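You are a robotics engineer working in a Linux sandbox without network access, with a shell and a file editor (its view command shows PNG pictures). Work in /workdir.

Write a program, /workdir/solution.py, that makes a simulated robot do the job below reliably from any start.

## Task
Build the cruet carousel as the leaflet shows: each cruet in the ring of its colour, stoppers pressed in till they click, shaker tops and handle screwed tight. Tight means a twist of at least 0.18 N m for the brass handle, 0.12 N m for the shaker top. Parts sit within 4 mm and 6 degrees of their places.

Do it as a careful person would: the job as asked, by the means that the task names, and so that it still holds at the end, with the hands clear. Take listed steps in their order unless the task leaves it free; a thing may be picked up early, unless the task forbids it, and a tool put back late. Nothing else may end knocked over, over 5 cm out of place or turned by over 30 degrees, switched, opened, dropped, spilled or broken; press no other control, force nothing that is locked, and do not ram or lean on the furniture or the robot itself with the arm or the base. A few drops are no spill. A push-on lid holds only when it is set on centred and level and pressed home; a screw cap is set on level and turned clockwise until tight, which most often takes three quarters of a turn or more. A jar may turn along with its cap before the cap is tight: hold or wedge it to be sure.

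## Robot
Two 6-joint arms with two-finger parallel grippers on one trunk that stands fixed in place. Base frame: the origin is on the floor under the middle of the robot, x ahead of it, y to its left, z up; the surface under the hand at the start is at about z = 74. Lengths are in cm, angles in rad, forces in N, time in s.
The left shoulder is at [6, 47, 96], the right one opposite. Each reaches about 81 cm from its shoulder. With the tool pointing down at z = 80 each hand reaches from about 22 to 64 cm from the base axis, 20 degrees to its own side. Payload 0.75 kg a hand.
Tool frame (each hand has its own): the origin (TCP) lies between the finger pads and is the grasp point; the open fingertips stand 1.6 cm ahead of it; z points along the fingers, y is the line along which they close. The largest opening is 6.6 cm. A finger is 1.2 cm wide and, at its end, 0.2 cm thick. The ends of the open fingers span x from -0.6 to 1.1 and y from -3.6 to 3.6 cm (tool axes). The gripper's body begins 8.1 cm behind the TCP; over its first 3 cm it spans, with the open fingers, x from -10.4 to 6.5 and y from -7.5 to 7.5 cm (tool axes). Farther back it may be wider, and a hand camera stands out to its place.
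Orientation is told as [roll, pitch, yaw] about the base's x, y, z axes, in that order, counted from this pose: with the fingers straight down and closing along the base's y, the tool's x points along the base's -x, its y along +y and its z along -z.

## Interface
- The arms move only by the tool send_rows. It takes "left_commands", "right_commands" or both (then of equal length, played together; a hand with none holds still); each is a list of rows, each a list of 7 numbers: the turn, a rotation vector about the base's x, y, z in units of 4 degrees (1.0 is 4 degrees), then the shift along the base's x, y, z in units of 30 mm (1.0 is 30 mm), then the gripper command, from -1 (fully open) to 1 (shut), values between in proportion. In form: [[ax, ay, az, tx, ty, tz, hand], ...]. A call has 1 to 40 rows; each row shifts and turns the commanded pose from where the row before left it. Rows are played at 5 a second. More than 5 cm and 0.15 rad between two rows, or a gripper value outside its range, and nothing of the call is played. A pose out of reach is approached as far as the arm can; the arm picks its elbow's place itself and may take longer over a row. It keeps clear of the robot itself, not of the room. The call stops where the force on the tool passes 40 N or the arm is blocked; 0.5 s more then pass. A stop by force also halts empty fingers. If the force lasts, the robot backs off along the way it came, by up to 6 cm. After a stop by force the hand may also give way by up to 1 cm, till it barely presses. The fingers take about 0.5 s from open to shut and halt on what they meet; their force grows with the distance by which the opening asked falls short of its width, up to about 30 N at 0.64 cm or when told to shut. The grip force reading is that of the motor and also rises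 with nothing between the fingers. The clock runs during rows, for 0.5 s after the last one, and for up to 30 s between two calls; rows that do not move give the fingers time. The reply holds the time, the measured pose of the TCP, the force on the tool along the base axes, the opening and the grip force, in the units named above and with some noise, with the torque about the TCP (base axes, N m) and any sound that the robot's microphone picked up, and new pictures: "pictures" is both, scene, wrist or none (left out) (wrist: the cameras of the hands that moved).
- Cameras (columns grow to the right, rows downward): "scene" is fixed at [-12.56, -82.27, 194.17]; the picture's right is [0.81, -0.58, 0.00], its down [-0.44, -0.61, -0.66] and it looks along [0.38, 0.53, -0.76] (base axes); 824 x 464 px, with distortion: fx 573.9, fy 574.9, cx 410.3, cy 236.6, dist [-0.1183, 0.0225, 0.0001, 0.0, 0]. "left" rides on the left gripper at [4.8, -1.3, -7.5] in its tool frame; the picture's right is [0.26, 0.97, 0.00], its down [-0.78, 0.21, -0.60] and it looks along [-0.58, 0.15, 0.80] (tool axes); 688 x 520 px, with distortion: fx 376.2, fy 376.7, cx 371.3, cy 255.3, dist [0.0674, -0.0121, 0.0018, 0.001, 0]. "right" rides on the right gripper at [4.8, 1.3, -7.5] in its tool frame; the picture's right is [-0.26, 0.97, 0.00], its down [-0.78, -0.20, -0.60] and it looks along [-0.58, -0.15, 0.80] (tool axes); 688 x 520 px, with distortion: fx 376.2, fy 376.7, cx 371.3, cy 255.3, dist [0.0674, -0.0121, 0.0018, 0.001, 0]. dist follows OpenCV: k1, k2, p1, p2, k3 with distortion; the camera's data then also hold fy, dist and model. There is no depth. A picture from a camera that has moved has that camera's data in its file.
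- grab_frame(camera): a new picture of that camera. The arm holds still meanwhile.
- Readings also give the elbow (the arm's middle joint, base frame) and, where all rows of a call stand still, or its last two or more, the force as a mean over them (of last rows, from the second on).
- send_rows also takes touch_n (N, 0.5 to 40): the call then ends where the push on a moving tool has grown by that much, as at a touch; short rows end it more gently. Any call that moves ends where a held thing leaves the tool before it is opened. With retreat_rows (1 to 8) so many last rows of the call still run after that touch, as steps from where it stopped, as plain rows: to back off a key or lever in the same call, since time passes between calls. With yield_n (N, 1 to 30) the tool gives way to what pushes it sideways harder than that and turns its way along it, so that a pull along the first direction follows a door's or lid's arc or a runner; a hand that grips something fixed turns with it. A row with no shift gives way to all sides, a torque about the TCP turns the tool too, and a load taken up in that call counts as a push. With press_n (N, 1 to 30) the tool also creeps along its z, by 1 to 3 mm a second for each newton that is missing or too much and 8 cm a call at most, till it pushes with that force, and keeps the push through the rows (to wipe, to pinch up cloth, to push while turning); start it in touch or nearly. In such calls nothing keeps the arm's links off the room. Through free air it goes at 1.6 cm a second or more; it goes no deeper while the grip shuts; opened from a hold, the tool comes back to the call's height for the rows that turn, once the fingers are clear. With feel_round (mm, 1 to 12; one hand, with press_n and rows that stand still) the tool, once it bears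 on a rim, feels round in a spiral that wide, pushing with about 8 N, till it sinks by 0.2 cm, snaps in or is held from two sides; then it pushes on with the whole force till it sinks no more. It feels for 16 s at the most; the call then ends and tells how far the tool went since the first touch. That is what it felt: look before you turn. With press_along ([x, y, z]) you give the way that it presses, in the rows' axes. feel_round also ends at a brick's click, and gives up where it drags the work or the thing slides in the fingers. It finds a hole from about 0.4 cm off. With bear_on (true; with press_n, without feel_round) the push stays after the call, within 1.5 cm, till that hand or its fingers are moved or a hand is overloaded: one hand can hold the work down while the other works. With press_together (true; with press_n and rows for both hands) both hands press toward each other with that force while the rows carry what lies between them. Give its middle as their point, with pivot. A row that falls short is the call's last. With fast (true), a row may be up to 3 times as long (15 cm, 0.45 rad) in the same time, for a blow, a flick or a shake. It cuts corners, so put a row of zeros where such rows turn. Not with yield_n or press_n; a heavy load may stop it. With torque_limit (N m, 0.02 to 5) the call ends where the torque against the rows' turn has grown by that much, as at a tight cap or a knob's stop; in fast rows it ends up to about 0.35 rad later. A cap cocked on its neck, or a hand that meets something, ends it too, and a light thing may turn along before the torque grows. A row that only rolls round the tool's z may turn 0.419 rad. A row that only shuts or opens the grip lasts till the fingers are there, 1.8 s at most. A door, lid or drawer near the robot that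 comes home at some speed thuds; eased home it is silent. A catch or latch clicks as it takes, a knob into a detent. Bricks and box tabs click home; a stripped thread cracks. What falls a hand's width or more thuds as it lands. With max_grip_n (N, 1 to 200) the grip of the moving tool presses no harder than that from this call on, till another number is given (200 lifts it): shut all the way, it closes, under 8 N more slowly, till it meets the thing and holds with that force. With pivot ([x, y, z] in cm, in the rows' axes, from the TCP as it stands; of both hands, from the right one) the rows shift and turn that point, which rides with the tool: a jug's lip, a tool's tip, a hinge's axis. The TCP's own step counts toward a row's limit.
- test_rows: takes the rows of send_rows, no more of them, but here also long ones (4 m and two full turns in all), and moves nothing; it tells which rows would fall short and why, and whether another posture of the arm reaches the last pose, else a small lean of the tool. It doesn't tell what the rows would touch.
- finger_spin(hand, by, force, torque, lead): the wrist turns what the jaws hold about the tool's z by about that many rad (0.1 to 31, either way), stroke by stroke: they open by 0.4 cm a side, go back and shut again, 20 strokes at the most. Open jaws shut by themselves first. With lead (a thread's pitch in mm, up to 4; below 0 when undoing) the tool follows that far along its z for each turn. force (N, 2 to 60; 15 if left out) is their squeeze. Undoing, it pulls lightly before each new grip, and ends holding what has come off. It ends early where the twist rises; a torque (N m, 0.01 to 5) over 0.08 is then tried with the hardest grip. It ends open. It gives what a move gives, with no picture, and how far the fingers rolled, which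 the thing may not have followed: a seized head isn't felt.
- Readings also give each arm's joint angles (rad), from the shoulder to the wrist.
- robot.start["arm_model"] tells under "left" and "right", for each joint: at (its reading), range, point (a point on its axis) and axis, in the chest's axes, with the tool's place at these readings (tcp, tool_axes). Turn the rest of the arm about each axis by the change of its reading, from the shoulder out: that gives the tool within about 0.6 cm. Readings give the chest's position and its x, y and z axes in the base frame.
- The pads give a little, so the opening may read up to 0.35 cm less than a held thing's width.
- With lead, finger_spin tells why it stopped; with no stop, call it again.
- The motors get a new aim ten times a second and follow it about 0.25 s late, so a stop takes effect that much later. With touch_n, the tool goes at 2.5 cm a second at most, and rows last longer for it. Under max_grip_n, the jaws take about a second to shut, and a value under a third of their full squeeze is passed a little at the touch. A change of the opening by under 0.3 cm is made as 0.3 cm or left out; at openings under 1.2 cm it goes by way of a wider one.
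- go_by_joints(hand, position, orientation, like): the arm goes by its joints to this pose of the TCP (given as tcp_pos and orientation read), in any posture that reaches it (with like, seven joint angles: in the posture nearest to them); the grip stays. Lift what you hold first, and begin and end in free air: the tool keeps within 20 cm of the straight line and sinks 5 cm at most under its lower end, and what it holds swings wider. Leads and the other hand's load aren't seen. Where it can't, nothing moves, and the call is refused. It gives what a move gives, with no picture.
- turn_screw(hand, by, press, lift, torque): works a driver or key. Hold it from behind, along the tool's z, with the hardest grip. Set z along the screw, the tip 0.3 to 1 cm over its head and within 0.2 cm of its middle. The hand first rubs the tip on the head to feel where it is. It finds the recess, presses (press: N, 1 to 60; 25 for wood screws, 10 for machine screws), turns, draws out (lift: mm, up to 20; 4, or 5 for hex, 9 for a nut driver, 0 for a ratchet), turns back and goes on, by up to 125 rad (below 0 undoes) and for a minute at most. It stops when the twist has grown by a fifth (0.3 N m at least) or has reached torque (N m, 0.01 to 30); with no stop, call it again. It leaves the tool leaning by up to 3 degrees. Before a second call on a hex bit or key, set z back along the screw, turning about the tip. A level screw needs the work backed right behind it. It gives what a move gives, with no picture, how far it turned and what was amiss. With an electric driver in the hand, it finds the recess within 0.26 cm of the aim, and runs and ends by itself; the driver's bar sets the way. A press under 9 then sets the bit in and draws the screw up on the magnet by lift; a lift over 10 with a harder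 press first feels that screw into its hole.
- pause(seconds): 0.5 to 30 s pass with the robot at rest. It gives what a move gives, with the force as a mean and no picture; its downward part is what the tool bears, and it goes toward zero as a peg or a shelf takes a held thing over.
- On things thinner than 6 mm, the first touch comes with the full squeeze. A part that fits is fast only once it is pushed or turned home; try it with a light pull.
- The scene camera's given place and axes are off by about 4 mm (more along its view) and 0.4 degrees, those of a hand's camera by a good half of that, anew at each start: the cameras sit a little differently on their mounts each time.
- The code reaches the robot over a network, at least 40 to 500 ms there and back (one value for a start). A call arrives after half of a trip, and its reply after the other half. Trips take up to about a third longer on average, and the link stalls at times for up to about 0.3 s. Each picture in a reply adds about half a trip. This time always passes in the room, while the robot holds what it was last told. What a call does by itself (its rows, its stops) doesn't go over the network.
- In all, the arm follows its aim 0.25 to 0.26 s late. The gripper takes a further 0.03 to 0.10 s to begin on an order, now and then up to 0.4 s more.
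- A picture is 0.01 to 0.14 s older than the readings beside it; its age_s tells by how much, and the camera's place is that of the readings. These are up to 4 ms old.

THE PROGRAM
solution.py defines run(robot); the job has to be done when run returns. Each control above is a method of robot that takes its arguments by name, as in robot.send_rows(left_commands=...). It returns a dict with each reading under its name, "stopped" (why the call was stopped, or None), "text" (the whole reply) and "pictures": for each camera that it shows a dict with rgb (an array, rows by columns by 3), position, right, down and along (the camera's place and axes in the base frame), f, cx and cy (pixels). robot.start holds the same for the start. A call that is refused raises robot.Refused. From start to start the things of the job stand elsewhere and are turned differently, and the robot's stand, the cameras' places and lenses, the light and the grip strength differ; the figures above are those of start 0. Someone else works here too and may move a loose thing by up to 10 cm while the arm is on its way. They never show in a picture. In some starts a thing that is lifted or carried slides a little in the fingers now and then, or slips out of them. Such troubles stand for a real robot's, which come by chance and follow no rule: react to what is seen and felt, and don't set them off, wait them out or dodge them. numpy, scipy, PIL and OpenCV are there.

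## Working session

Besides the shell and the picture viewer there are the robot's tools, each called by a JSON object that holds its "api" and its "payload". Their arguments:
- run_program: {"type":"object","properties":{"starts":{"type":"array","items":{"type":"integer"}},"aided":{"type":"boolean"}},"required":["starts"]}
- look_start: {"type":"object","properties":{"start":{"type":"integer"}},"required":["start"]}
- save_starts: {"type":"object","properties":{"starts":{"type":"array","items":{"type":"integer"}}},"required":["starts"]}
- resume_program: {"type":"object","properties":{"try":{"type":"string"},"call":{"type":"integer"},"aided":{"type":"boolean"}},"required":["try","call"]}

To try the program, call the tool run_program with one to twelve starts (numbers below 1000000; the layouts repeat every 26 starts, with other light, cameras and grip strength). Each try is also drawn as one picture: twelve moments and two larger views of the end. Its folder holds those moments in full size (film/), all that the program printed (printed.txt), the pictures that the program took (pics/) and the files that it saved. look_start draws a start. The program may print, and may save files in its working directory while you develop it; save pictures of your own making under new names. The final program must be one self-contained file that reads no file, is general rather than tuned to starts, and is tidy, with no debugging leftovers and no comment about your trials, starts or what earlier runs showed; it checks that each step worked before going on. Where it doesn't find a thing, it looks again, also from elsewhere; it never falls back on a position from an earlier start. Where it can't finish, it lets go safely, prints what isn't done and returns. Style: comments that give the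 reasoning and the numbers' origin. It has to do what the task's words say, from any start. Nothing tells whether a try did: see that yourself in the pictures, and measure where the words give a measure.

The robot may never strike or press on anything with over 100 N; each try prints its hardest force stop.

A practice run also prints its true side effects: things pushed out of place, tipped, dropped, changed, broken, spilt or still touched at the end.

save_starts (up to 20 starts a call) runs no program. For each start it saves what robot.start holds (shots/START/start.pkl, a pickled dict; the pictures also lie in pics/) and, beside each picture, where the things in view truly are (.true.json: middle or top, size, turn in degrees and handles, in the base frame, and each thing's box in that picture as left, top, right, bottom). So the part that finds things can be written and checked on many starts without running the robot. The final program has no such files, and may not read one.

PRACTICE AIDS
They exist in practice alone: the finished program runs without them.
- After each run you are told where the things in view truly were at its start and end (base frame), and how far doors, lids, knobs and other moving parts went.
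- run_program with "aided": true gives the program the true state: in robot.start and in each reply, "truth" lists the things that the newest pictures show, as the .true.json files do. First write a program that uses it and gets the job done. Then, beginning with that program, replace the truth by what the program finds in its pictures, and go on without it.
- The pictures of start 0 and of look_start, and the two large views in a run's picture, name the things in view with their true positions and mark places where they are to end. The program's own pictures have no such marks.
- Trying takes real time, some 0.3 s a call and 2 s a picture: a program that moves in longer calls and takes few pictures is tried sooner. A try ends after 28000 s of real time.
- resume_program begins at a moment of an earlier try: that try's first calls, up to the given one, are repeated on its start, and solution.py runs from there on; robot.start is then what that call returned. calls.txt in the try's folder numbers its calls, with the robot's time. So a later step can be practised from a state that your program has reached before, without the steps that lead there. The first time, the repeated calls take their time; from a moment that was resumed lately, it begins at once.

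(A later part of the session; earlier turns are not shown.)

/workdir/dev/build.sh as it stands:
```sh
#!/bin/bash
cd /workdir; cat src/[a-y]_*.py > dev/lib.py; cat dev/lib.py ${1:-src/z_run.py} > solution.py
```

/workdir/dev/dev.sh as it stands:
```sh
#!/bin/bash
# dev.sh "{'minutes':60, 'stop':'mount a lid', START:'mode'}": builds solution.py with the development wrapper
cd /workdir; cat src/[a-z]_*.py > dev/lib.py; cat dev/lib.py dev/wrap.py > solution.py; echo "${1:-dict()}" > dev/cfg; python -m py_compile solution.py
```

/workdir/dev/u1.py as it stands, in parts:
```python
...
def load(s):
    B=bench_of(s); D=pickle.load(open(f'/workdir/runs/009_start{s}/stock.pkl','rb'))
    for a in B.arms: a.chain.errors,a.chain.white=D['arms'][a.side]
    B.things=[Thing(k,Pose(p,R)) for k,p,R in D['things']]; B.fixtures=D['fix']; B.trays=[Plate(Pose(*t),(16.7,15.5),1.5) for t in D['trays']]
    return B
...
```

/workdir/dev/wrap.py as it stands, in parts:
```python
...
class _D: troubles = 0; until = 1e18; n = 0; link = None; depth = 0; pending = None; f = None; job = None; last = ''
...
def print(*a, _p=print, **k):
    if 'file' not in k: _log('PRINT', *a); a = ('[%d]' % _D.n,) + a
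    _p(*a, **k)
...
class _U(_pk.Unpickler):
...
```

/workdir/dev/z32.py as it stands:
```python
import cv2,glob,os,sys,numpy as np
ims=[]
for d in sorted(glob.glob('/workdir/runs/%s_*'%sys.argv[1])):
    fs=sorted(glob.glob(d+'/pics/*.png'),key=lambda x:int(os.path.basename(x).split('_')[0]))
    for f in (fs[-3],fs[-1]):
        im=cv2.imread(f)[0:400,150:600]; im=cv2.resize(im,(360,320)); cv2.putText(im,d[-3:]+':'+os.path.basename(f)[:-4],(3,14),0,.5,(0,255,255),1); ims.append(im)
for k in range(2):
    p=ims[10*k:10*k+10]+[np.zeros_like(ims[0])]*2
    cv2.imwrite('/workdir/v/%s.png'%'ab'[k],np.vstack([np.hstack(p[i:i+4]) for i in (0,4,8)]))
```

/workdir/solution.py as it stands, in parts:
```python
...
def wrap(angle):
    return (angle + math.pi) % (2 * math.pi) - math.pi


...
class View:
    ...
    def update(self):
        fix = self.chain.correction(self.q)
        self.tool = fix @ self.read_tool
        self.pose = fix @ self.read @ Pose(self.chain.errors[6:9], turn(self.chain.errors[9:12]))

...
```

```bash
cd /workdir; cat src/z_run.py; sed -n 120,175p src/m_turn.py
```

```text
# The leaflet's order, after the foot; within a group any order will do.
ORDER = (("cage",), ("ball",), ("platter",), ("collar",), ("handle",), CRUETS, ("lid",), ("stopper",), ("top",))
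PATIENCE = 10  # tries without progress, after which the job is given up
# A picture that shows nothing usable can also upset the numerics; that is met like any other trouble.
SETBACKS = (Trouble, ArithmeticError, LookupError, ValueError, cv2.error)


class Job(Turner):
    """The leaflet's steps. What is done next follows from what is seen to be done, so trouble only sets it back."""

    def __init__(self, robot):
        super().__init__(robot)
        self.foot_placed = False
        self.checked = True

    def unmounted(self, kind):
        return [thing for thing in self.bench.things if thing.kind == kind and thing not in self.carousel.seats]

    def missing(self, kinds):
        """A kind for each part of these kinds that is neither mounted nor known to lie somewhere."""
        return [kind for kind in kinds for _ in range(self.carousel.lacks(kind) - len(self.unmounted(kind)))]

    def due(self):
        """The kinds of the parts that may be mounted next."""
        groups = ([kind for kind in kinds if self.carousel.lacks(kind)] for kinds in ORDER)
        return next(filter(None, groups), [])

    def find_parts(self):
        self.scout.take_stock()
        self.carousel.foot, = self.unmounted("foot")
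        self.scout.find(self.missing(COUNTS))

    def place_foot(self):
        """Draws the foot to where both arms can work on it, clear of the trays and of what lies about."""
        bench, foot = self.bench, self.carousel.foot
        # The table ends 3.6 cm before the trays, and the arms' plate needs some distance.
        front = max(33.0, min(tray.border(1.0)[0][:, 0].min() for tray in bench.trays) + 5.5)
        places = np.array([(x, y, TABLE) for x in np.arange(front, 64.0, 0.5) for y in np.arange(-20.0, 20.0, 0.5)])
        ways = foot.pose.p + np.linspace(0.3, 1.0, 4)[:, None, None] * (places - foot.pose.p)
        rooms = [tray.outside(ways) - 0.3 for tray in bench.trays]
        rooms += [thing.away(ways) - thing.radius - 1.0 for thing in bench.things if thing is not foot]
        room = np.min(rooms, axis=(0, 1)) - foot.radius

        def cost(points):
            left, right = (arm.distance(points) for arm in bench.arms)
            # The right arm has most to do; and whichever is nearer should reach the handle without a lean.
            return np.maximum(left, right + 1.0) + 0.3 * np.maximum(np.minimum(left, right), 54.0)

        costs = cost(places) + 0.1 * foot.away(places) + 5.0 * np.maximum(1.5 - room, 0.0)
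        if costs.min() < cost(foot.pose.p) - 2.0:
            self.drag(places[costs.argmin()])
            self.checked = False
        self.foot_placed = True

    def best_plan(self, thing, seat):
        return self.bench.plan(thing, frames_at(seat.place(max(seat.lowest, 0.0))), seat.catches[0] + 2.5)

    def fit_one(self):
        """Mounts whichever of the parts that are due is easiest just now, or sets one up for that."""
        carousel, kinds = self.carousel, self.due()
        if self.missing(kinds):  # what else is missing may lie in the way
            self.scout.find(self.missing(COUNTS))
        centre = carousel.foot.pose.p
        things = sorted((thing for kind in kinds for thing in self.unmounted(kind)), key=lambda t: -t.away(centre))
        if not things:  # it may have been taken for another part, so all loose ones are searched for anew
            self.bench.things = [thing for thing in self.bench.things if thing in carousel.parts()]
            raise Trouble("a %s can't be found" % kinds[0])
        things = [thing for thing in things if thing.away(centre) < 10.0] or things  # it may block a seat
        nearest = {thing.kind: thing for thing in things if thing.upright()}
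        if not nearest:
            return self.set_up(things[-1])
        options = [(self.best_plan(thing, seat), thing, seat)
                   for kind, thing in nearest.items() for seat in carousel.open_seats(kind)]
        plan, thing, seat = max(options, key=lambda option: option[0].merit)
        if carousel.foot.away(seat.place()) > 1.0:
            # Spin the rotor first where that makes the work a good deal easier.
            arm = plan.arm or min(self.bench.arms, key=lambda a: a.distance(thing.middle()))
            angle = carousel.spin_to_face(seat.place(), arm)
            with carousel.spun(angle):
                gain = self.best_plan(thing, seat).merit - max(plan.merit, -10.0)
            if gain > 0.35:
                self.spin(angle, 0.5)
                plan = self.best_plan(thing, seat)
        if not plan.sound():
            return self.set_up(thing)
        self.mount(thing, seat, plan)
        self.checked = self.due() != ["platter"]  # a last look at the balls before it covers them

    def fasten(self):
        thing = next(thing for thing, seat in self.carousel.seats.items() if seat.loose)
        if thing.kind == "stopper":
            return self.press(thing)
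        if thing.kind in CRUETS:
            self.settle(thing)
        else:
            self.screw(thing)
        self.checked = False

    def shows(self, views):
        """Whether the views show the carousel. A platter that has gone missing may have slid down the spindle."""
        for seat in self.carousel.open_seats("platter") if "platter" in self.missing(self.due()) else ():
            platter = Thing("platter", Pose(seat.place()))
            if self.carousel.takes(views, platter, seat):
                self.bench.things.append(platter)
        return self.carousel.see(views)

    def overview(self):
        """Pictures of the carousel from three sides. If it has been moved, it is searched for."""
        carousel, scout = self.carousel, self.scout
        views = scout.views_around(carousel.foot.pose.p, [(0, 0)] * 3, 30.0)
        if self.shows(views):
            return views
        disc, before = carousel.rotor or carousel.foot, carousel.foot.pose
        for chart in scout.searches(before.p):
            free = scout.free(chart, 5.0, *carousel.parts())
            for trial in candidates(chart, disc.kind, Pose(UP * disc.pose.p[2]), free, 1):
                carousel.foot.pose = Pose(trial.pose.p, before.R)
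                carousel.arrange()
                views = scout.views_around(trial.pose.p, [(0, 0)] * 3, 30.0)
                if self.shows(views):
                    self.foot_placed = bool(carousel.seats)
                    return views
        carousel.foot.pose = before
        carousel.arrange()
        raise Trouble("the carousel can't be found")

    def review(self):
        """Looks the carousel over, and brings the notes on what is mounted up to date."""
        carousel, views = self.carousel, self.overview()
        if carousel.rotor and carousel.rotor.kind == "platter" and not carousel.rings:
            carousel.read_rings(views)
        self.look_in_seats(views)  # first of all, as what lies there hides a part of its host
        hosts = [seat.host for seat in carousel.seats.values()]
        for thing in list(carousel.seats):
            trapped = thing in hosts or (thing.kind == "collar" and not carousel.lacks("handle"))
            if not (trapped or thing is carousel.rotor):
                self.check(views, thing)
        self.look_in_seats(views)

    def check(self, views, thing):
        """Measures a mounted part, and notes what has to be done over."""
        seats = self.carousel.seats
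        seat = seats[thing]
        seat.shows = self.carousel.measure(views, thing, seat)
        fast = seat.turned > math.pi or (thing.kind == "stopper" and not seat.loose)
        if not (fast or (seat.shows and seat.holds(thing))):
            del seats[thing]
            self.scout.miss(thing)
        elif seat.shows and seat.host.kind in CRUETS and seat.leans(thing):
            seats[seat.host].loose = True
        elif seat.shows and seat.turned and not (seat.loose or seat.doubted):
            # 3.7 mm is more than the pictures err by; but a thread that has twice been felt to be tight is so.
            seat.loose = seat.doubted = thing.pose.p[2] > seat.place()[2] + 0.37

    def look_in_seats(self, views):
        """A part that has gone missing may lie in its seat, or askew on it."""
        carousel = self.carousel
        for kind in set(self.missing(self.due())):
            for seat in carousel.open_seats(kind):
                thing = Thing(kind, Pose(seat.place()))
                if not self.missing([kind]):
                    break
                if carousel.measure(views, thing, seat) and self.scout.looks_right(thing, views):
                    self.bench.things.append(thing)
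                    if seat.holds(thing):
                        carousel.add(thing, seat)
        carousel.arrange()

    def free_hand(self, arm):
        """Sets down what a hand holds, or notes what it has lost, and lifts it clear."""
        if arm.held and arm.has_lost():
            arm.held.pose = arm.held_pose()
            self.scout.miss(arm.held)
            arm.held = None
        if arm.held:
            self.put_back(arm)
        elif arm.bend < 0:
            self.withdraw(arm)
        else:
            self.let_go(arm)

    def upper_first(self):
        """The arms in the order in which they can leave the work."""
        return sorted(self.bench.arms, key=lambda arm: -arm.bend)

    def steps_left(self):
        """What is still to be done, in order, as (words, action)."""
        carousel = self.carousel
        steps = [("find the parts", self.find_parts)] * (carousel.foot is None)
        steps += [("place the foot", self.place_foot)] * (not self.foot_placed)
        steps += [("fasten the " + thing.kind, self.fasten) for thing, seat in carousel.seats.items() if seat.loose]
        for kind in itertools.chain(*ORDER):
            steps += [("mount a " + kind, self.fit_one)] * carousel.lacks(kind)
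        return steps

    def advance(self):
        """After trouble, or work that may have shifted something, it looks the carousel over; else it does a step."""
        if self.checked:
            return self.steps_left()[0][1]()
        if self.bench.observer and "other arm" in self.bench.link.reply["text"]:
            self.bench.back_off(self.bench.observer)
        for arm in self.upper_first():
            self.free_hand(arm)
        if self.carousel.foot:
            self.review()
        self.checked = True

    def work(self):
        fewest, idle = math.inf, 0
        while (self.steps_left() or not self.checked) and idle < 2 * PATIENCE:
            try:
                self.advance()
            except SETBACKS as trouble:
                print("Looking again, since %s." % trouble)
                self.checked = False
            left = len(self.steps_left())
            fewest, idle = min(fewest, left), 0 if left < fewest else idle + 1

    def clear_hand(self, arm):
        """Leaves a hand empty and away from the work, whatever has happened."""
        try:
            self.free_hand(arm)
        except SETBACKS:  # then its load is lowered right here, till it rests on something
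            pose = arm.pose()
            arm.push(pose.shifted(UP * (TRAY + TIP_Z - pose.p[2])), touch_n=12)
            self.let_go(arm)
        self.bench.park(arm)


def run(robot):
    job = Job(robot)
    job.work()
    for arm in job.upper_first():
        try:
            job.clear_hand(arm)
        except SETBACKS as trouble:
            print("The %s hand stays where it is, since %s." % (arm.side, trouble))
    left = [words for words, _ in job.steps_left()] + ["check the result"] * (not job.checked)
    left += ["make sure of the " + thing.kind for thing, seat in job.carousel.seats.items() if not seat.shows]
    print("Not done: %s." % "; ".join(left) if left else "The carousel is built.")
        if seat and seat.loose:
            if not (self.carousel.measure(views, thing, seat) and (self.bench.holder or seat.holds(thing))):
                self.carousel.arrange()  # the hand may hide it; if it has gone, the fingers will tell
            thing.pose.p[2] = seat.place(seat.proud)[2]  # the turns made tell this better than the pictures
        return thing.pose.p - before

    def drag(self, place):
        """Slides the bare foot over the table by its spindle. From the very edge of the reach, that takes two pulls."""
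        bench, foot = self.bench, self.carousel.foot
        plan = bench.plan(foot, frames_at(place), 6.0)
        if not plan.sound():  # a flat hand passes close over the cruets, so its pull is kept short
            nearer = foot.pose.p + min(8.0, foot.away(place)) * unit(place - foot.pose.p)
            self.pull(bench.plan(foot, frames_at(nearer), 6.0, far_grips()))
            plan = bench.plan(foot, frames_at(place), 6.0)
        self.pull(plan)

    def pull(self, plan):
        bench, foot = self.bench, self.carousel.foot
        if not plan.sound():
            raise Trouble("the foot is out of reach")
        arm, start, end = plan.arm, plan.take @ plan.grip, plan.put @ plan.grip
        if start.R[2, 2] > -0.7:  # the camera of a hand that leans by over 45 degrees looks over the foot
            self.see_carousel(bench.view_of(foot.middle(), 30.0))
            shift = foot.pose.p - plan.take.p
            bench.make_way(arm, start)
            arm.ask_opening(plan.opening)
            bench.travel(arm, self.over(arm, start.shifted(shift)))
        else:
            shift = self.hover_over(arm, foot, [start, end], plan.opening)
        self.close_on(arm, "foot", start.shifted(shift), 30)
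        hold = arm.pose().inverse() @ foot.pose
        way = [arm.chain.true_pose(q) for q in arm.way(arm.joints(), arm.must_reach(end), 0.7)]
        arm.bear(way, 7.0 * unit(end.p - start.p))  # the foot's friction, by how far the soft arm trails without this
        foot.pose.p = (arm.pose() @ hold).p
        self.carousel.arrange()
        self.let_go(arm)

    def spin_stroke(self, angle, things, spare=0.8):
        """The best grip on one of these things for spinning the rotor by as much of angle as can be."""
        bench, centre, best = self.bench, self.carousel.foot.pose.p, Stroke()
        angles = np.linspace(0, angle, round(abs(angle) / 0.1) + 1)
        for thing in things:
            posts, own, opening = bench.posts(thing), thing.posts(), open_for(thing.kind, spare)
            for lean, arm in itertools.product((0.0, 0.15, 0.3, 0.45, 0.6), bench.arms):
                grip = grip_pose(thing.kind, lean)
                for start in [frame @ grip for frame in frames_at(thing.pose.p)]:
                    poses = list(itertools.takewhile(lambda pose: arm.reach_left(pose.shifted(UP * 4.0)) > 0.3,
                                                     (swung(start, centre, a) for a in angles)))
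                    merit = abs(angles[len(poses) - 1]) - 1.5 * lean if poses else -math.inf
                    if merit > best.merit + 0.01 and arm.turns_through(poses):
                        clear = hand_gap(start, [opening], posts, own)
                        merit += min(0.0, 3.0 * (clear - 0.7))
                        if merit > best.merit and clear > 0.4:
                            best = Stroke(merit, arm, thing, opening, start, centre, angles[len(poses) - 1])
        return best
```

```bash
cd /workdir/dev; sed -n 110,160p wrap.py; W=140 ./lg 039.123 52 90 | tail -40; sed -n 50,85p ../runs/039_start123/calls.txt | tr '\n' ';'; ls ../runs/039_start123; cat cfg
```

```text
def run(robot):
    _D.robot = robot
    first = 0
    if robot.start['t'] > 0:
        key = np.r_[robot.start['left_tcp_pos'], robot.start['right_tcp_pos'], robot.start['t'] / 10]
        def far(f): return np.linalg.norm(np.array(_os.path.basename(f)[:-4].split('_')[3:], float) - key)
        f = min(sorted(_gl.glob('/workdir/runs/*/st/s_*.pkl'), reverse=True), key=far)
        first, _D.n, job = _U(open(f, 'rb')).load(); job.bench.link.reply.update(robot.start)
        print('resumed', f[14:34], 'gap %.2f' % far(f))
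    else:
        job = Job(robot)
    _D.job, _D.link = job, job.bench.link
    _os.makedirs('st', exist_ok=True)
    cfg = eval(open('/workdir/dev/cfg').read()); start = int(_os.getcwd().split('start')[-1])
    _D.until = _tm.time() + 60 * cfg.get('minutes', 70); _D.k = first; mode = cfg.get(start, '')
    global ORDER
    if cfg.get('short'): ORDER = (('cage',), ('platter',), ('salt', 'pepper'), ('top',))
    if mode == 'over': Wrench.PROOF = 2.5
    advance = Job.advance
    def stepped(self):
        R = _D.link.reply; R.pop('pictures', None)
        key = np.r_[R['left_tcp_pos'], R['right_tcp_pos'], R['t'] / 10]
        with open('st/s_%d_%d_%s.pkl' % (_D.k, _D.n, '_'.join('%.2f' % x for x in key)), 'wb') as f: _P(f).dump((_D.k, _D.n, job))
        what = self.steps_left()[0][0] if self.checked else 'check'
        _log('== STEP', _D.k, what, 'cpu %.0f' % _tm.process_time(), 'MB', _rs.getrusage(0).ru_maxrss // 1024, 'min %.1f' % ((_tm.time() - t0) / 60)); _D.k += 1
        if what == cfg.get('stop') or _D.troubles > cfg.get('troubles', 7): raise _Late()
        try:
            if not (mode and _experiment(self, mode, what)): advance(self)
        except Trouble: _D.troubles += 1; raise
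        except Exception:
            _D.troubles += 3
            _log(_tb.format_exc()); raise Trouble('CRASH ' + _tb.format_exc()[-300:])
    Job.advance = stepped; t0 = _tm.time(); Job.__new__ = lambda *a: job; Job.__init__ = lambda *a: None
    try:
        _run0(robot)
        if mode.startswith('lean'):
            for word in mode.split()[1:]:
                kind, off, ang = word.split(':'); C = job.carousel; cruet = [t for t in C.seats if t.kind == kind][0]
                _log('== LEAN', word)
                try:
                    st = job.spin_stroke(0.0, [cruet]); arm = st.arm
                    g = st.start.shifted(job.hover_over(arm, cruet, st.poses(), st.opening)); job.close_on(arm, kind, g, 30)
                    g = arm.pose(); d = cruet.pose.p - C.foot.pose.p; side = heading(math.atan2(d[1], d[0]) + float(ang)) * float(off)
                    arm.lower(g.shifted(UP * 1.1), pace=0.3); arm.lower(g.shifted(UP * 1.1 + side), pace=0.3); arm.lower(g.shifted(UP * 0.8 + side), pace=0.2)
                    job.let_go(arm)
                except Trouble as e: print('lean', e)
                job.checked = False; _run0(robot)
    except _Late: print('wrapper stop')
    _log('== END cpu %.0f' % _tm.process_time(), 'MB', _rs.getrusage(0).ru_maxrss // 1024, 'min %.1f' % ((_tm.time() - t0) / 60))
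def _lay(job, thing, flip):
    for yaws in (np.arange(12) * math.pi / 6,):
50 94.4 s grab_frame;51 97.3 s send_rows;52 97.6 s grab_frame;53 129.4 s send_rows;54 132.8 s send_rows;55 133.2 s grab_frame;56 133.6 s grab_frame;57 135.3 s send_rows;58 136.3 s send_rows;59 137.7 s send_rows;60 139.1 s send_rows;61 143.8 s send_rows;62 147.7 s send_rows;63 147.9 s grab_frame;64 150.9 s send_rows;65 151.2 s grab_frame;66 153.7 s send_rows;67 154.0 s grab_frame;68 158.0 s send_rows;69 158.3 s grab_frame;70 162.2 s send_rows;71 165.9 s send_rows;72 166.2 s grab_frame;73 170.0 s send_rows;74 174.0 s send_rows;75 174.3 s grab_frame;76 177.2 s send_rows;77 177.5 s grab_frame;78 180.9 s send_rows;79 181.2 s grab_frame;80 184.9 s send_rows;81 185.2 s grab_frame;82 188.2 s send_rows;83 188.4 s grab_frame;84 190.1 s send_rows;85 191.1 s send_rows;calls.txt
film
film.png
pics
printed.txt
solution.py
{'minutes':16,'troubles':5,'stop':'mount a ball'}awk: fatal: cannot open file `/workdir/runs/039_start123/log.txt' for reading: No such file or directory
```

```bash
cd /workdir; sed -n 1,150p src/g_arm.py; ls runs/040_start123/st; ls runs/039_start123/pics | tail -40 | tr '\n' ' '
```

```text
FULL_OPENING = 6.6
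WRIST_REACH = 59.2  # shoulder to wrist; the arm is straight at 60.6, and steers badly just before
ELBOW_AT_REACH = 0.62  # the elbow's angle there


class Trouble(Exception):
    """A step did not go as planned."""


class Slipped(Trouble):
    """A part has left the hand."""


def row(twist, grip):
    """A row of send_rows: turns count in 4 degrees, shifts in 3 cm."""
    return [float(x) for x in np.r_[np.degrees(twist[3:]) / 4, twist[:3] / 3, grip]]


class Link:
    """The line to the robot; keeps the newest readings and notes when a click is heard."""

    def __init__(self, robot):
        self.robot = robot
        self.reply = dict(robot.start)
        self.clicked = False

    def call(self, name, **arguments):
        try:
            answer = getattr(self.robot, name)(**arguments)
        except self.robot.Refused as refusal:
            raise Trouble("the robot refused: %s" % refusal) from refusal
        self.reply.update(answer)
        sounds = " ".join(line for line in answer["text"].splitlines() if line.startswith("heard"))
        self.clicked |= "snap" in sounds or "click" in sounds
        return answer

    def send(self, rows_by_arm, **options):
        """Plays rows, 40 at a call, for one hand or both; returns why they were stopped, or None."""
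        length = max(len(rows) for rows in rows_by_arm.values())
        for first in range(0, length, 40):
            commands = {arm.side + "_commands": (rows + arm.still(length - len(rows)))[first:first + 40]
                        for arm, rows in rows_by_arm.items()}
            answer = self.call("send_rows", **commands, **options)
            if answer["stopped"] or "out of reach" in answer["text"]:
                for arm in rows_by_arm:  # after that the command is the measured pose
                    arm.slack, arm.strain = np.zeros(6), np.zeros(6)
                break
        return self.reply["stopped"]


class Arm:
    """Moves one hand to true poses, in spite of reading errors and joint friction."""

    # A joint follows its command only once that leads by PLAY, and then pushes by STIFF (N m per rad)
    # for each further lead. Both are from comparing commands with readings.
    PLAY = np.radians([0.2, 0.65, 0.25, 0.2, 0.25, 0.3])
    STIFF = np.array([43.0, 265.0, 227.0, 10.4, 37.0, 10.4])
    RUN = np.radians([0.7, 1.6, 0.8, 1.0, 1.0, 1.5])  # a run well beyond the play

    def __init__(self, link, side):
        self.link, self.side = link, side
        self.sign = 1.0 if side == "left" else -1.0
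        self.chain = Chain(link.reply, side)
        self.eye = np.array([4.8, -1.3 * self.sign, -7.5])  # its camera, in tool axes
        self.slack = np.zeros(6)  # how far each joint's command is thought to lead it
        self.strain = np.zeros(6)  # and how much farther, since something is in the hand's way
        self.aim = None
        self.grip = -1.0
        self.held, self.hold, self.width = None, None, 0.0  # the part in the hand, its pose in tool axes, its width

    def reading(self, name):
        return self.link.reply[self.side + "_" + name]

    @property
    def opening(self):
        return float(self.reading("grip_width"))

    @property
    def bend(self):
        """1 while the wrist is bent down, as for all work from above; -1 while it is bent up."""
        return math.copysign(1.0, self.reading("joint angles")[Chain.JOINTS[4]])

    def read_pose(self):
        R = Rotation.from_euler("xyz", self.reading("orientation")).as_matrix()
        return Pose(self.reading("tcp_pos"), R @ TOOL_DOWN)

    def joints(self):
        """Read joint angles, sharpened by the tool's pose, which is told more finely."""
        q = np.array(self.reading("joint angles"))[Chain.JOINTS]
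        miss = self.chain.frames(q)[0].twist_to(self.read_pose())
        J = self.chain.jacobian(q) * np.array([1, 1, 1, 20, 20, 20])[:, None]
        return q + np.linalg.solve(J.T @ J + 0.5 * np.eye(6), J.T @ (miss * [1, 1, 1, 20, 20, 20]))

    def pose(self):
        return self.chain.correction(self.joints()) @ self.read_pose()

    def held_pose(self):
        return self.pose() @ self.hold

    def skin(self, q):
        """Points on the open hand and the forearm at these joint angles."""
        _, axes, points = self.chain.frames(q)
        along = unit(points[4] - points[2])
        forearm = Pose(points[2], np.c_[axes[2], np.cross(along, axes[2]), along])
        hand = self.chain.true_pose(q).apply(np.r_[BODY_POINTS, finger_points(FULL_OPENING)])
        return np.r_[hand, forearm.apply(FOREARM.points)]

    def bearing(self, point):
        """The heading from the shoulder to a point."""
        return math.atan2(point[1] - self.chain.shoulder[1], point[0] - self.chain.shoulder[0])

    def distance(self, points):
        """The level distance from the shoulder."""
        return np.linalg.norm(points[..., :2] - self.chain.shoulder[:2], axis=-1)

    def reach_left(self, pose):
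        """How much nearer than its limit the wrist is for this pose (cm)."""
        wrist = pose.p - pose.R[:, 2] * np.linalg.norm(self.chain.tool.p - self.chain.points[4])
        return WRIST_REACH - np.linalg.norm(wrist - self.chain.shoulder - self.chain.errors[12:15])

    def within_reach(self, pose):
        """The pose, leant outward as far as is needed, which keeps the fingertips in place; after that, drawn in."""
        while self.reach_left(pose) < 0 and self.distance(pose.p) > 20.0:
            out = heading(self.bearing(pose.p))
            if pose.R[:, 2] @ out < 0.5:
                pose = pose.moved(np.r_[0, 0, 0, 0.015 * np.cross(out, UP)])
            else:
                pose = pose.shifted(-0.3 * out)
        return pose

    def joints_for(self, pose, bend=None):
        """The joint readings at which the hand truly has this pose, its wrist bent as now or as given; else None."""
        bend = bend or self.bend
        q = self.chain.solve(self.chain.base().inverse() @ pose, bend) if self.reach_left(pose) > -0.9 else None
        if q is None:
            return None
        q = q - self.chain.errors[:6]
        inside = (q > self.chain.limits[:, 0] + 0.04) & (q < self.chain.limits[:, 1] - 0.04)
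        return q if inside.all() and bend * q[4] > 0.12 else None

    def turns_through(self, poses):
        """Whether the hand can go through these poses without a joint meeting its limit."""
        path = [self.joints_for(pose) for pose in poses[::4] + poses[-1:]]
        return all(q is not None for q in path) and np.abs(np.diff(path, axis=0)).max() < 1.5

    def must_reach(self, pose, bend=None):
        q = self.joints_for(pose, bend)
        if q is None:
s_0_0_32.73_13.33_103.41_33.63_-10.47_102.64_0.00.pkl
s_1_52_40.84_19.97_96.50_39.94_-38.66_97.11_9.71.pkl
s_2_63_56.27_9.43_89.11_41.84_-0.56_85.71_14.65.pkl
s_3_75_33.32_39.32_98.43_37.76_-7.64_93.80_16.92.pkl
s_4_97_34.01_17.01_97.06_41.42_-0.47_85.08_20.76.pkl
132_right.json 132_right.png 134_right.json 134_right.png 140_right.json 140_right.png 143_right.json 143_right.png 145_right.json 145_right.png 152_right.json 152_right.png 154_right.json 154_right.png 156_right.json 156_right.png 163_right.json 163_right.png 165_right.json 165_right.png 167_right.json 167_right.png 174_right.json 174_right.png 176_right.json 176_right.png 178_right.json 178_right.png 185_right.json 185_right.png 187_right.json 187_right.png 189_right.json 189_right.png 196_right.json 196_right.png 198_right.json 198_right.png 200_right.json 200_right.png 
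```

```bash
cd /workdir; ls runs/039_start123/pics | head -12 | tr '\n' ' '; echo; ls runs/040_start123/pics | head -12| tr '\n' ' '; python - <<'E'
import cv2, numpy as np, glob, json, os
a=sorted(glob.glob('runs/039_start123/pics/*.png')); b=sorted(glob.glob('runs/040_start123/pics/*.png'))
for x,y in list(zip(a,b))[:30:3]:
    A,B=cv2.imread(x,0).astype(np.float32),cv2.imread(y,0).astype(np.float32)
    if A.shape==B.shape:
        ja,jb=[json.load(open(f[:-4]+'.json')) for f in (x,y)]
        print(os.path.basename(x),os.path.basename(y), np.abs(A-B).mean().round(1), np.round(cv2.phaseCorrelate(A,B)[0],1), ja.get('position'), jb.get('position'))
E
grep -n "start\b\|pictures" src/*.py | grep -v "#" | grep -n "robot\|reply\|answer" 
```

```text
000_left.json 000_left.png 000_right.json 000_right.png 000_scene.json 000_scene.png 002_left.json 002_left.png 003_right.json 003_right.png 006_left.json 006_left.png 
000_left.json 000_left.png 000_right.json 000_right.png 000_scene.json 000_scene.png 002_left.json 002_left.png 003_right.json 003_right.png 006_left.json 006_left.png 000_left.png 000_left.png 0.0 [ 0. -0.] [27.99, 11.97, 111.01] [27.99, 11.97, 111.01]
002_left.png 002_left.png 0.0 [ 0. -0.] [29.72, 42.62, 102.58] [29.72, 42.62, 102.58]
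007_right.png 007_right.png 0.0 [-0.  0.] [25.77, -18.95, 100.52] [25.77, -18.95, 100.52]
013_left.png 013_left.png 0.0 [ 0. -0.] [32.84, 17.96, 101.34] [32.84, 17.96, 101.34]
018_right.png 018_right.png 0.0 [-0.  0.] [46.78, -39.78, 95.13] [46.78, -39.78, 95.13]
024_left.png 024_left.png 0.0 [-0. -0.] [36.38, 36.74, 99.68] [36.38, 36.74, 99.68]
028_right.png 028_right.png 0.0 [0. 0.] [41.46, -27.51, 98.37] [41.46, -27.51, 98.37]
034_left.png 034_left.png 1.9 [-0.  -0.5] [32.58, 15.69, 97.4] [32.55, 15.69, 97.39]
039_right.png 039_right.png 2.3 [ 1.  -0.6] [42.76, -36.94, 99.84] [42.6, -36.95, 99.79]
045_left.png 045_left.png 3.2 [0.6 0.4] [38.25, 37.27, 104.87] [38.15, 37.25, 104.96]
7:src/g_arm.py:26:        self.reply = dict(robot.start)
```

```bash
cd /workdir; python - <<'E'
import re
s=open('dev/wrap.py').read()
old="        first, _D.n, job = _U(open(f, 'rb')).load(); job.bench.link.reply.update(robot.start)\n"
new="        forced = eval(open('/workdir/dev/cfg').read()).get('state')\n        if forced: f = _gl.glob(forced)[0]\n"+old+"        if forced:\n            job.checked = False\n            for a in job.bench.arms: a.slack, a.strain = np.zeros(6), np.zeros(6)\n"
assert old in s
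open('dev/wrap.py','w').write(s.replace(old,new))
E
dev/dev.sh "{'minutes':9,'troubles':4,'stop':'mount a ball','state':'/workdir/runs/040_start123/st/s_1_52*'}"; for d in runs/039_start1*; do echo $d $(wc -l < $d/calls.txt) $(stat -c %y $d/solution.py | cut -c12-19) $(stat -c %y $d/film.png | cut -c12-19); done; grep -h "== END" runs/03[0-7]*/log.txt /dev/null | tail -30; nproc
```

```text
runs/039_start114 960 07:48:55 00:00:00
runs/039_start115 1000 07:48:03 00:00:00
runs/039_start117 919 07:48:01 00:00:00
runs/039_start118 999 07:48:27 00:00:00
runs/039_start119 1077 07:48:02 00:00:00
runs/039_start121 1109 07:48:01 00:00:00
runs/039_start122 1027 07:48:57 00:00:00
runs/039_start123 178 07:48:29 00:00:00
runs/039_start124 937 07:48:27 00:00:00
runs/039_start129 927 07:48:30 00:00:00
 918 1676.3 == END cpu 167 MB 274 min 52.7
 910 1718.6 == END cpu 151 MB 279 min 53.5
 923 1683.5 == END cpu 159 MB 280 min 52.4
1020 2191.2 == END cpu 201 MB 277 min 63.6
 878 1733.8 == END cpu 154 MB 456 min 53.7
 972 1899.4 == END cpu 176 MB 296 min 57.3
 915 1779.0 == END cpu 172 MB 293 min 54.9
 941 1706.1 == END cpu 185 MB 436 min 54.3
1049 1974.2 == END cpu 199 MB 294 min 60.0
 944 1733.8 == END cpu 168 MB 282 min 53.8
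 669 1219.5 == END cpu 92 MB 276 min 40.1
 632 1195.8 == END cpu 93 MB 273 min 40.0
 635 1170.1 == END cpu 108 MB 284 min 40.0
 669 1208.5 == END cpu 104 MB 282 min 40.0
 596 1154.6 == END cpu 101 MB 275 min 40.0
 626 1161.7 == END cpu 108 MB 293 min 40.0
 676 1253.9 == END cpu 100 MB 278 min 40.0
 653 1265.9 == END cpu 100 MB 276 min 40.0
 630 1141.7 == END cpu 109 MB 285 min 40.0
 651 1272.0 == END cpu 87 MB 269 min 40.1
 611  920.1 == END cpu 93 MB 277 min 30.0
 465  943.6 == END cpu 305 MB 277 min 30.0
 599  959.3 == END cpu 77 MB 282 min 30.0
 595  927.9 == END cpu 94 MB 300 min 30.0
 656 1007.8 == END cpu 90 MB 285 min 30.0
 635  994.0 == END cpu 85 MB 273 min 30.0
 569  896.6 == END cpu 98 MB 297 min 30.0
 637 1006.6 == END cpu 73 MB 425 min 30.0
 673 1035.1 == END cpu 88 MB 284 min 30.0
 616 1051.2 == END cpu 70 MB 273 min 30.0
2
```

{"api": "resume_program", "payload": {"try": "039_start123", "call": 56, "aided": true}}

```text
start 123: the program ran to its end; ended at 310 s after 87 calls; force stops 0; side effects: none; picture: runs/041_start123/film.png
truly, at the start (base frame, cm): carousel foot middle [59.0, -5.0, 78.6], turned -91.0 degrees; ball cage middle [58.9, -39.8, 75.4], turned 5.0 degrees; steel ball middle [41.3, 38.0, 75.5], turned -90.0 degrees; steel ball middle [45.4, 34.1, 75.5], turned -32.0 degrees; steel ball middle [41.3, 28.8, 75.5], turned -90.0 degrees; steel ball middle [41.3, 24.2, 75.5], turned -90.0 degrees; steel ball middle [41.3, 19.6, 75.5], turned -90.0 degrees; steel ball middle [41.3, 15.0, 75.5], turned -90.0 degrees; bamboo platter middle [58.3, 22.7, 76.1], turned -90.0 degrees; brass collar middle [52.6, 39.3, 74.9], turned 4.0 degrees; soy bottle middle [66.3, -20.3, 78.3], turned -89.0 degrees; vinegar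 bottle middle [66.5, -26.6, 78.3], turned 125.0 degrees; chilli pot middle [58.3, -20.5, 76.9], turned -89.0 degrees; chilli pot lid middle [50.2, -28.1, 75.9], turned -89.0 degrees; salt shaker middle [58.5, -27.9, 77.5], turned -89.0 degrees; pepper shaker middle [52.1, -20.5, 77.5], turned 97.0 degrees
truly, at the end (base frame, cm): carousel foot middle [41.6, -0.6, 78.6], turned -69.0 degrees; ball cage middle [41.6, -0.6, 76.5], turned 50.0 degrees; bamboo platter middle [58.3, 22.7, 76.1], turned -90.0 degrees; brass collar middle [52.6, 39.3, 74.9], turned 4.0 degrees; soy bottle middle [66.3, -20.3, 78.3], turned -89.0 degrees; vinegar bottle middle [66.5, -26.6, 78.3], turned 125.0 degrees; chilli pot middle [58.3, -20.5, 76.9], turned -89.0 degrees; chilli pot lid middle [50.2, -28.1, 75.9], turned -89.0 degrees; salt shaker middle [58.5, -27.9, 77.5], turned -89.0 degrees; pepper shaker middle [52.1, -20.5, 77.5], turned 97.0 degrees; brass handle middle [67.8, 37.9, 77.6], turned -59.0 degrees; bottle stopper middle [38.3, -23.5, 75.7], turned -139.0 degrees; bottle stopper middle [43.5, -24.6, 75.7], turned -6.0 degrees; shaker top middle [41.8, -40.7, 75.3], turned -13.0 degrees; shaker top middle [47.2, -40.3, 75.3], turned 98.0 degrees; bearing tray middle [54.8, 26.5, 74.6], turned -90.0 degrees
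[52] resumed 040_start123/st/s_1_ gap 45.37
[139] wrapper stop
```

```bash
cd /workdir/dev; W=170 ./lg 041.123 0 125; cd ..; dev/build.sh; python -m py_compile solution.py; awk 'length>120' solution.py | wc -l; md5sum solution.py; wc -l solution.py
```

```text
 52 0.0 PRINT resumed 040_start123/st/s_1_ gap 45.37
 52 133.6 == STEP 1 check cpu 0 MB 98 min 0.0
 63 153.7 fit foot 0.07 [-0.2 -0. 0.1]
 63 153.7 fit foot 0.09 [ 0.6 0.2 -0.2]
 79 188.2 fit foot 0.66 [-0.1 0.2 0.2]
 79 188.2 == STEP 2 place the foot cpu 2 MB 214 min 1.2
 79 188.2 >drag [41.92 -0.5 74. ]
 81 190.0 fit foot 0.67 [0.2 0.2 0.5]
 83 196.4 .push R miss [ 1.5 -2.5 1.9] F [-8.8 -4.9 3.6] z 80.52
 84 198.0 .push R miss [-1. 1.7 0.9] F [-10.9 -5.9 4.1] z 80.02
 85 199.2 .shut w 1.07 grip 30.9
 86 205.2 .bear R miss [ 4.3 -2.7 1.7] F [21.5 5. -5.2] n 22 f 7 w 0.92 tw 0.094
 89 210.2 >hover_over R foot[58.11 -3.19 74. ] [[58.19 -3.11 77.86]/0.60 [41.95 -0.39 77.86]/0.60] 2.80
 91 220.0 .watch L[54.69 11.14 87.84]/0.55
 94 224.3 fit foot 0.70 [-0.4 -0.3 0.6]
 94 224.3 <hover_over [-0.2 -0.11 0.06] 
 95 228.8 .push R miss [-0. -0.7 2.2] F [2.4 0.5 2.4] z 78.41
 96 230.4 .push R miss [-1.4 -0.2 -0.4] F [-6. -4.9 3.2] z 77.91
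 97 231.6 .shut w 1.16 grip 31.1
 98 238.4 .bear R miss [-6.5 1.2 0.2] F [16.3 5.6 -7.2] n 26 f 7 w 1.18 tw 0.375
 101 244.1 == STEP 3 check cpu 3 MB 214 min 2.3
 112 262.2 fit foot 0.77 [0.1 0.1 0.8]
 112 262.2 == STEP 4 mount a cage cpu 3 MB 214 min 2.7
 112 262.2 >mount cage[ 58.63 -39.57 74.5 ] seat[41.16 -0.43 75.55] plan(2.16 r 0.15)
 112 262.2 >pick cage[ 58.63 -39.57 74.5 ] plan(2.16 r 0.15)
 114 266.1 fit cage 0.78 [0.2 0.4 0. ]
 115 269.8 .push R miss [-0.4 0.3 2.2] F [ 1.4 -0.1 3. ] z 79.37
 116 271.2 .push R miss [ 0.2 -0.2 -0.7] F [0.2 0. 2.4] z 77.87
 117 272.4 .push R miss [-1.3 -1. -1. ] F [-4.9 -0.3 2.6] z 77.37
 118 274.1 .shut w 2.69 grip 31.2
 119 275.4 >insert R seat[41.16 -0.43 75.55] .
 120 279.1 .watch L[33.18 17.68 96.47]/0.54
 122 285.1 .approach R miss [2.5 0.4 2.8] F [ 0.3 -0.4 1.1] z 86.91
 124 285.1 fit foot 0.72 [0.2 0.2 0. ]
 124 285.1 fit cage 0.76 foot 0.72 [ 0.2 -0.4 0.3] [ 0.5 -0.9 0.5]
 124 285.1 .look True hold [ 0.43 -0.04 2.77] tilt 0.8 w 2.69
 125 287.9 .approach R miss [-0.4 0.1 0.4] F [1.6 1.6 1.3] z 86.35
0
6a2598b4310040ffa5864c4149569e89  solution.py
3029 solution.py
```

View /workdir/runs/041_start123/film.png

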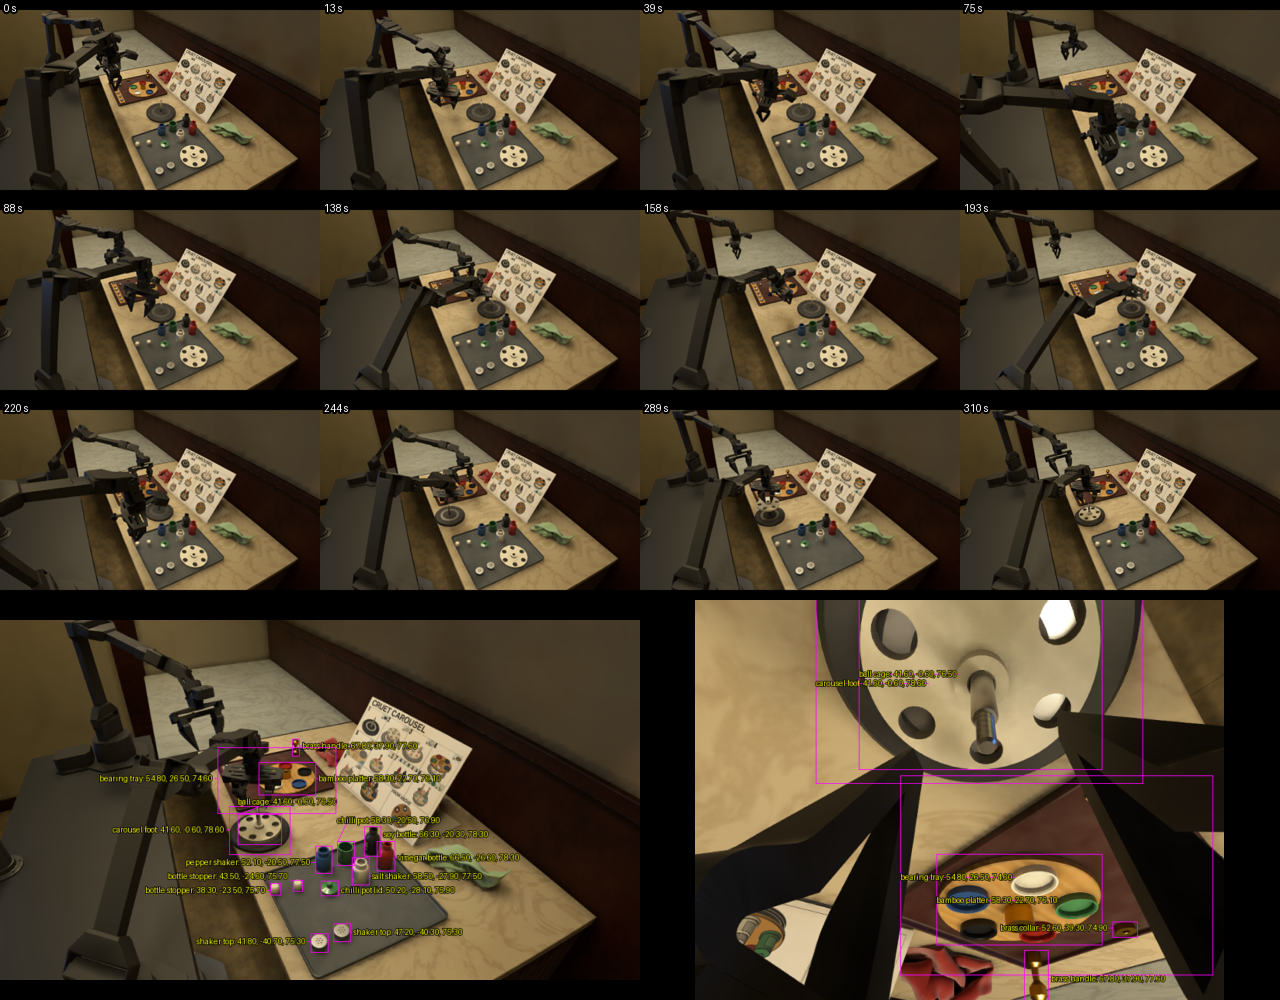

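```bash
cd /workdir/dev; cat ../src/[a-z]_*.py > lib.py; cmp lib.py ../solution.py && echo same; (timeout 250 python mock.py 032.61 2>&1 | tail -6 | cut -c1-200) & (timeout 250 python mock.py 032.62 2>&1 | tail -6 | cut -c1-200); wait; cd ..; python dev/z32.py 039
```

```text
same
032.62 cpu 45 calls 701 rows 4643 pics 177 drag[38.6  4.5] cagR0.30 balL0.00 balL0.00 balL0.00 balL0.00 balL0.00 balL0.00 plaL0.00 colL0.30<0.3 m0.4> hanL0.00 [L5.2/0.0] [L5.2/0.0] [L5.2/0.0] [L5.2/0.
   !Easing the handle, since it has jammed short of its seat. [L5.2/0.0] (spin -0.4/-0.4) [L5.2/0.0] [L5.2/0.0] salR0.15 pepR0.15 chiR0.30 (spin 2.2/2.4) vinR0.30 soyR0.60 lidR0.15 stoR0.00 press (set
   !The carousel is built.
032.61 cpu 52 calls 873 rows 5577 pics 225 drag[47.76 -4.  ] cagR0.45 balL0.30 balL0.30 balL0.30 (spin 1.8/2.0) balL0.30 balL0.45 (spin 2.3/2.3) balL0.30 plaL0.60 colL0.45 hanL0.60 [R1.8/0.3] [R1.8/0.
   !Easing the handle, since it has jammed short of its seat. [R1.8/0.3] [R1.8/0.3] [R1.8/0.3] (spin -0.4/-0.4) [R1.8/0.3] [R1.8/0.3] [R1.8/0.3] [R1.8/0.3] salR0.00 chiR0.15 (spin -2.0/-2.1) NOWATCH p
   !The carousel is built.
```

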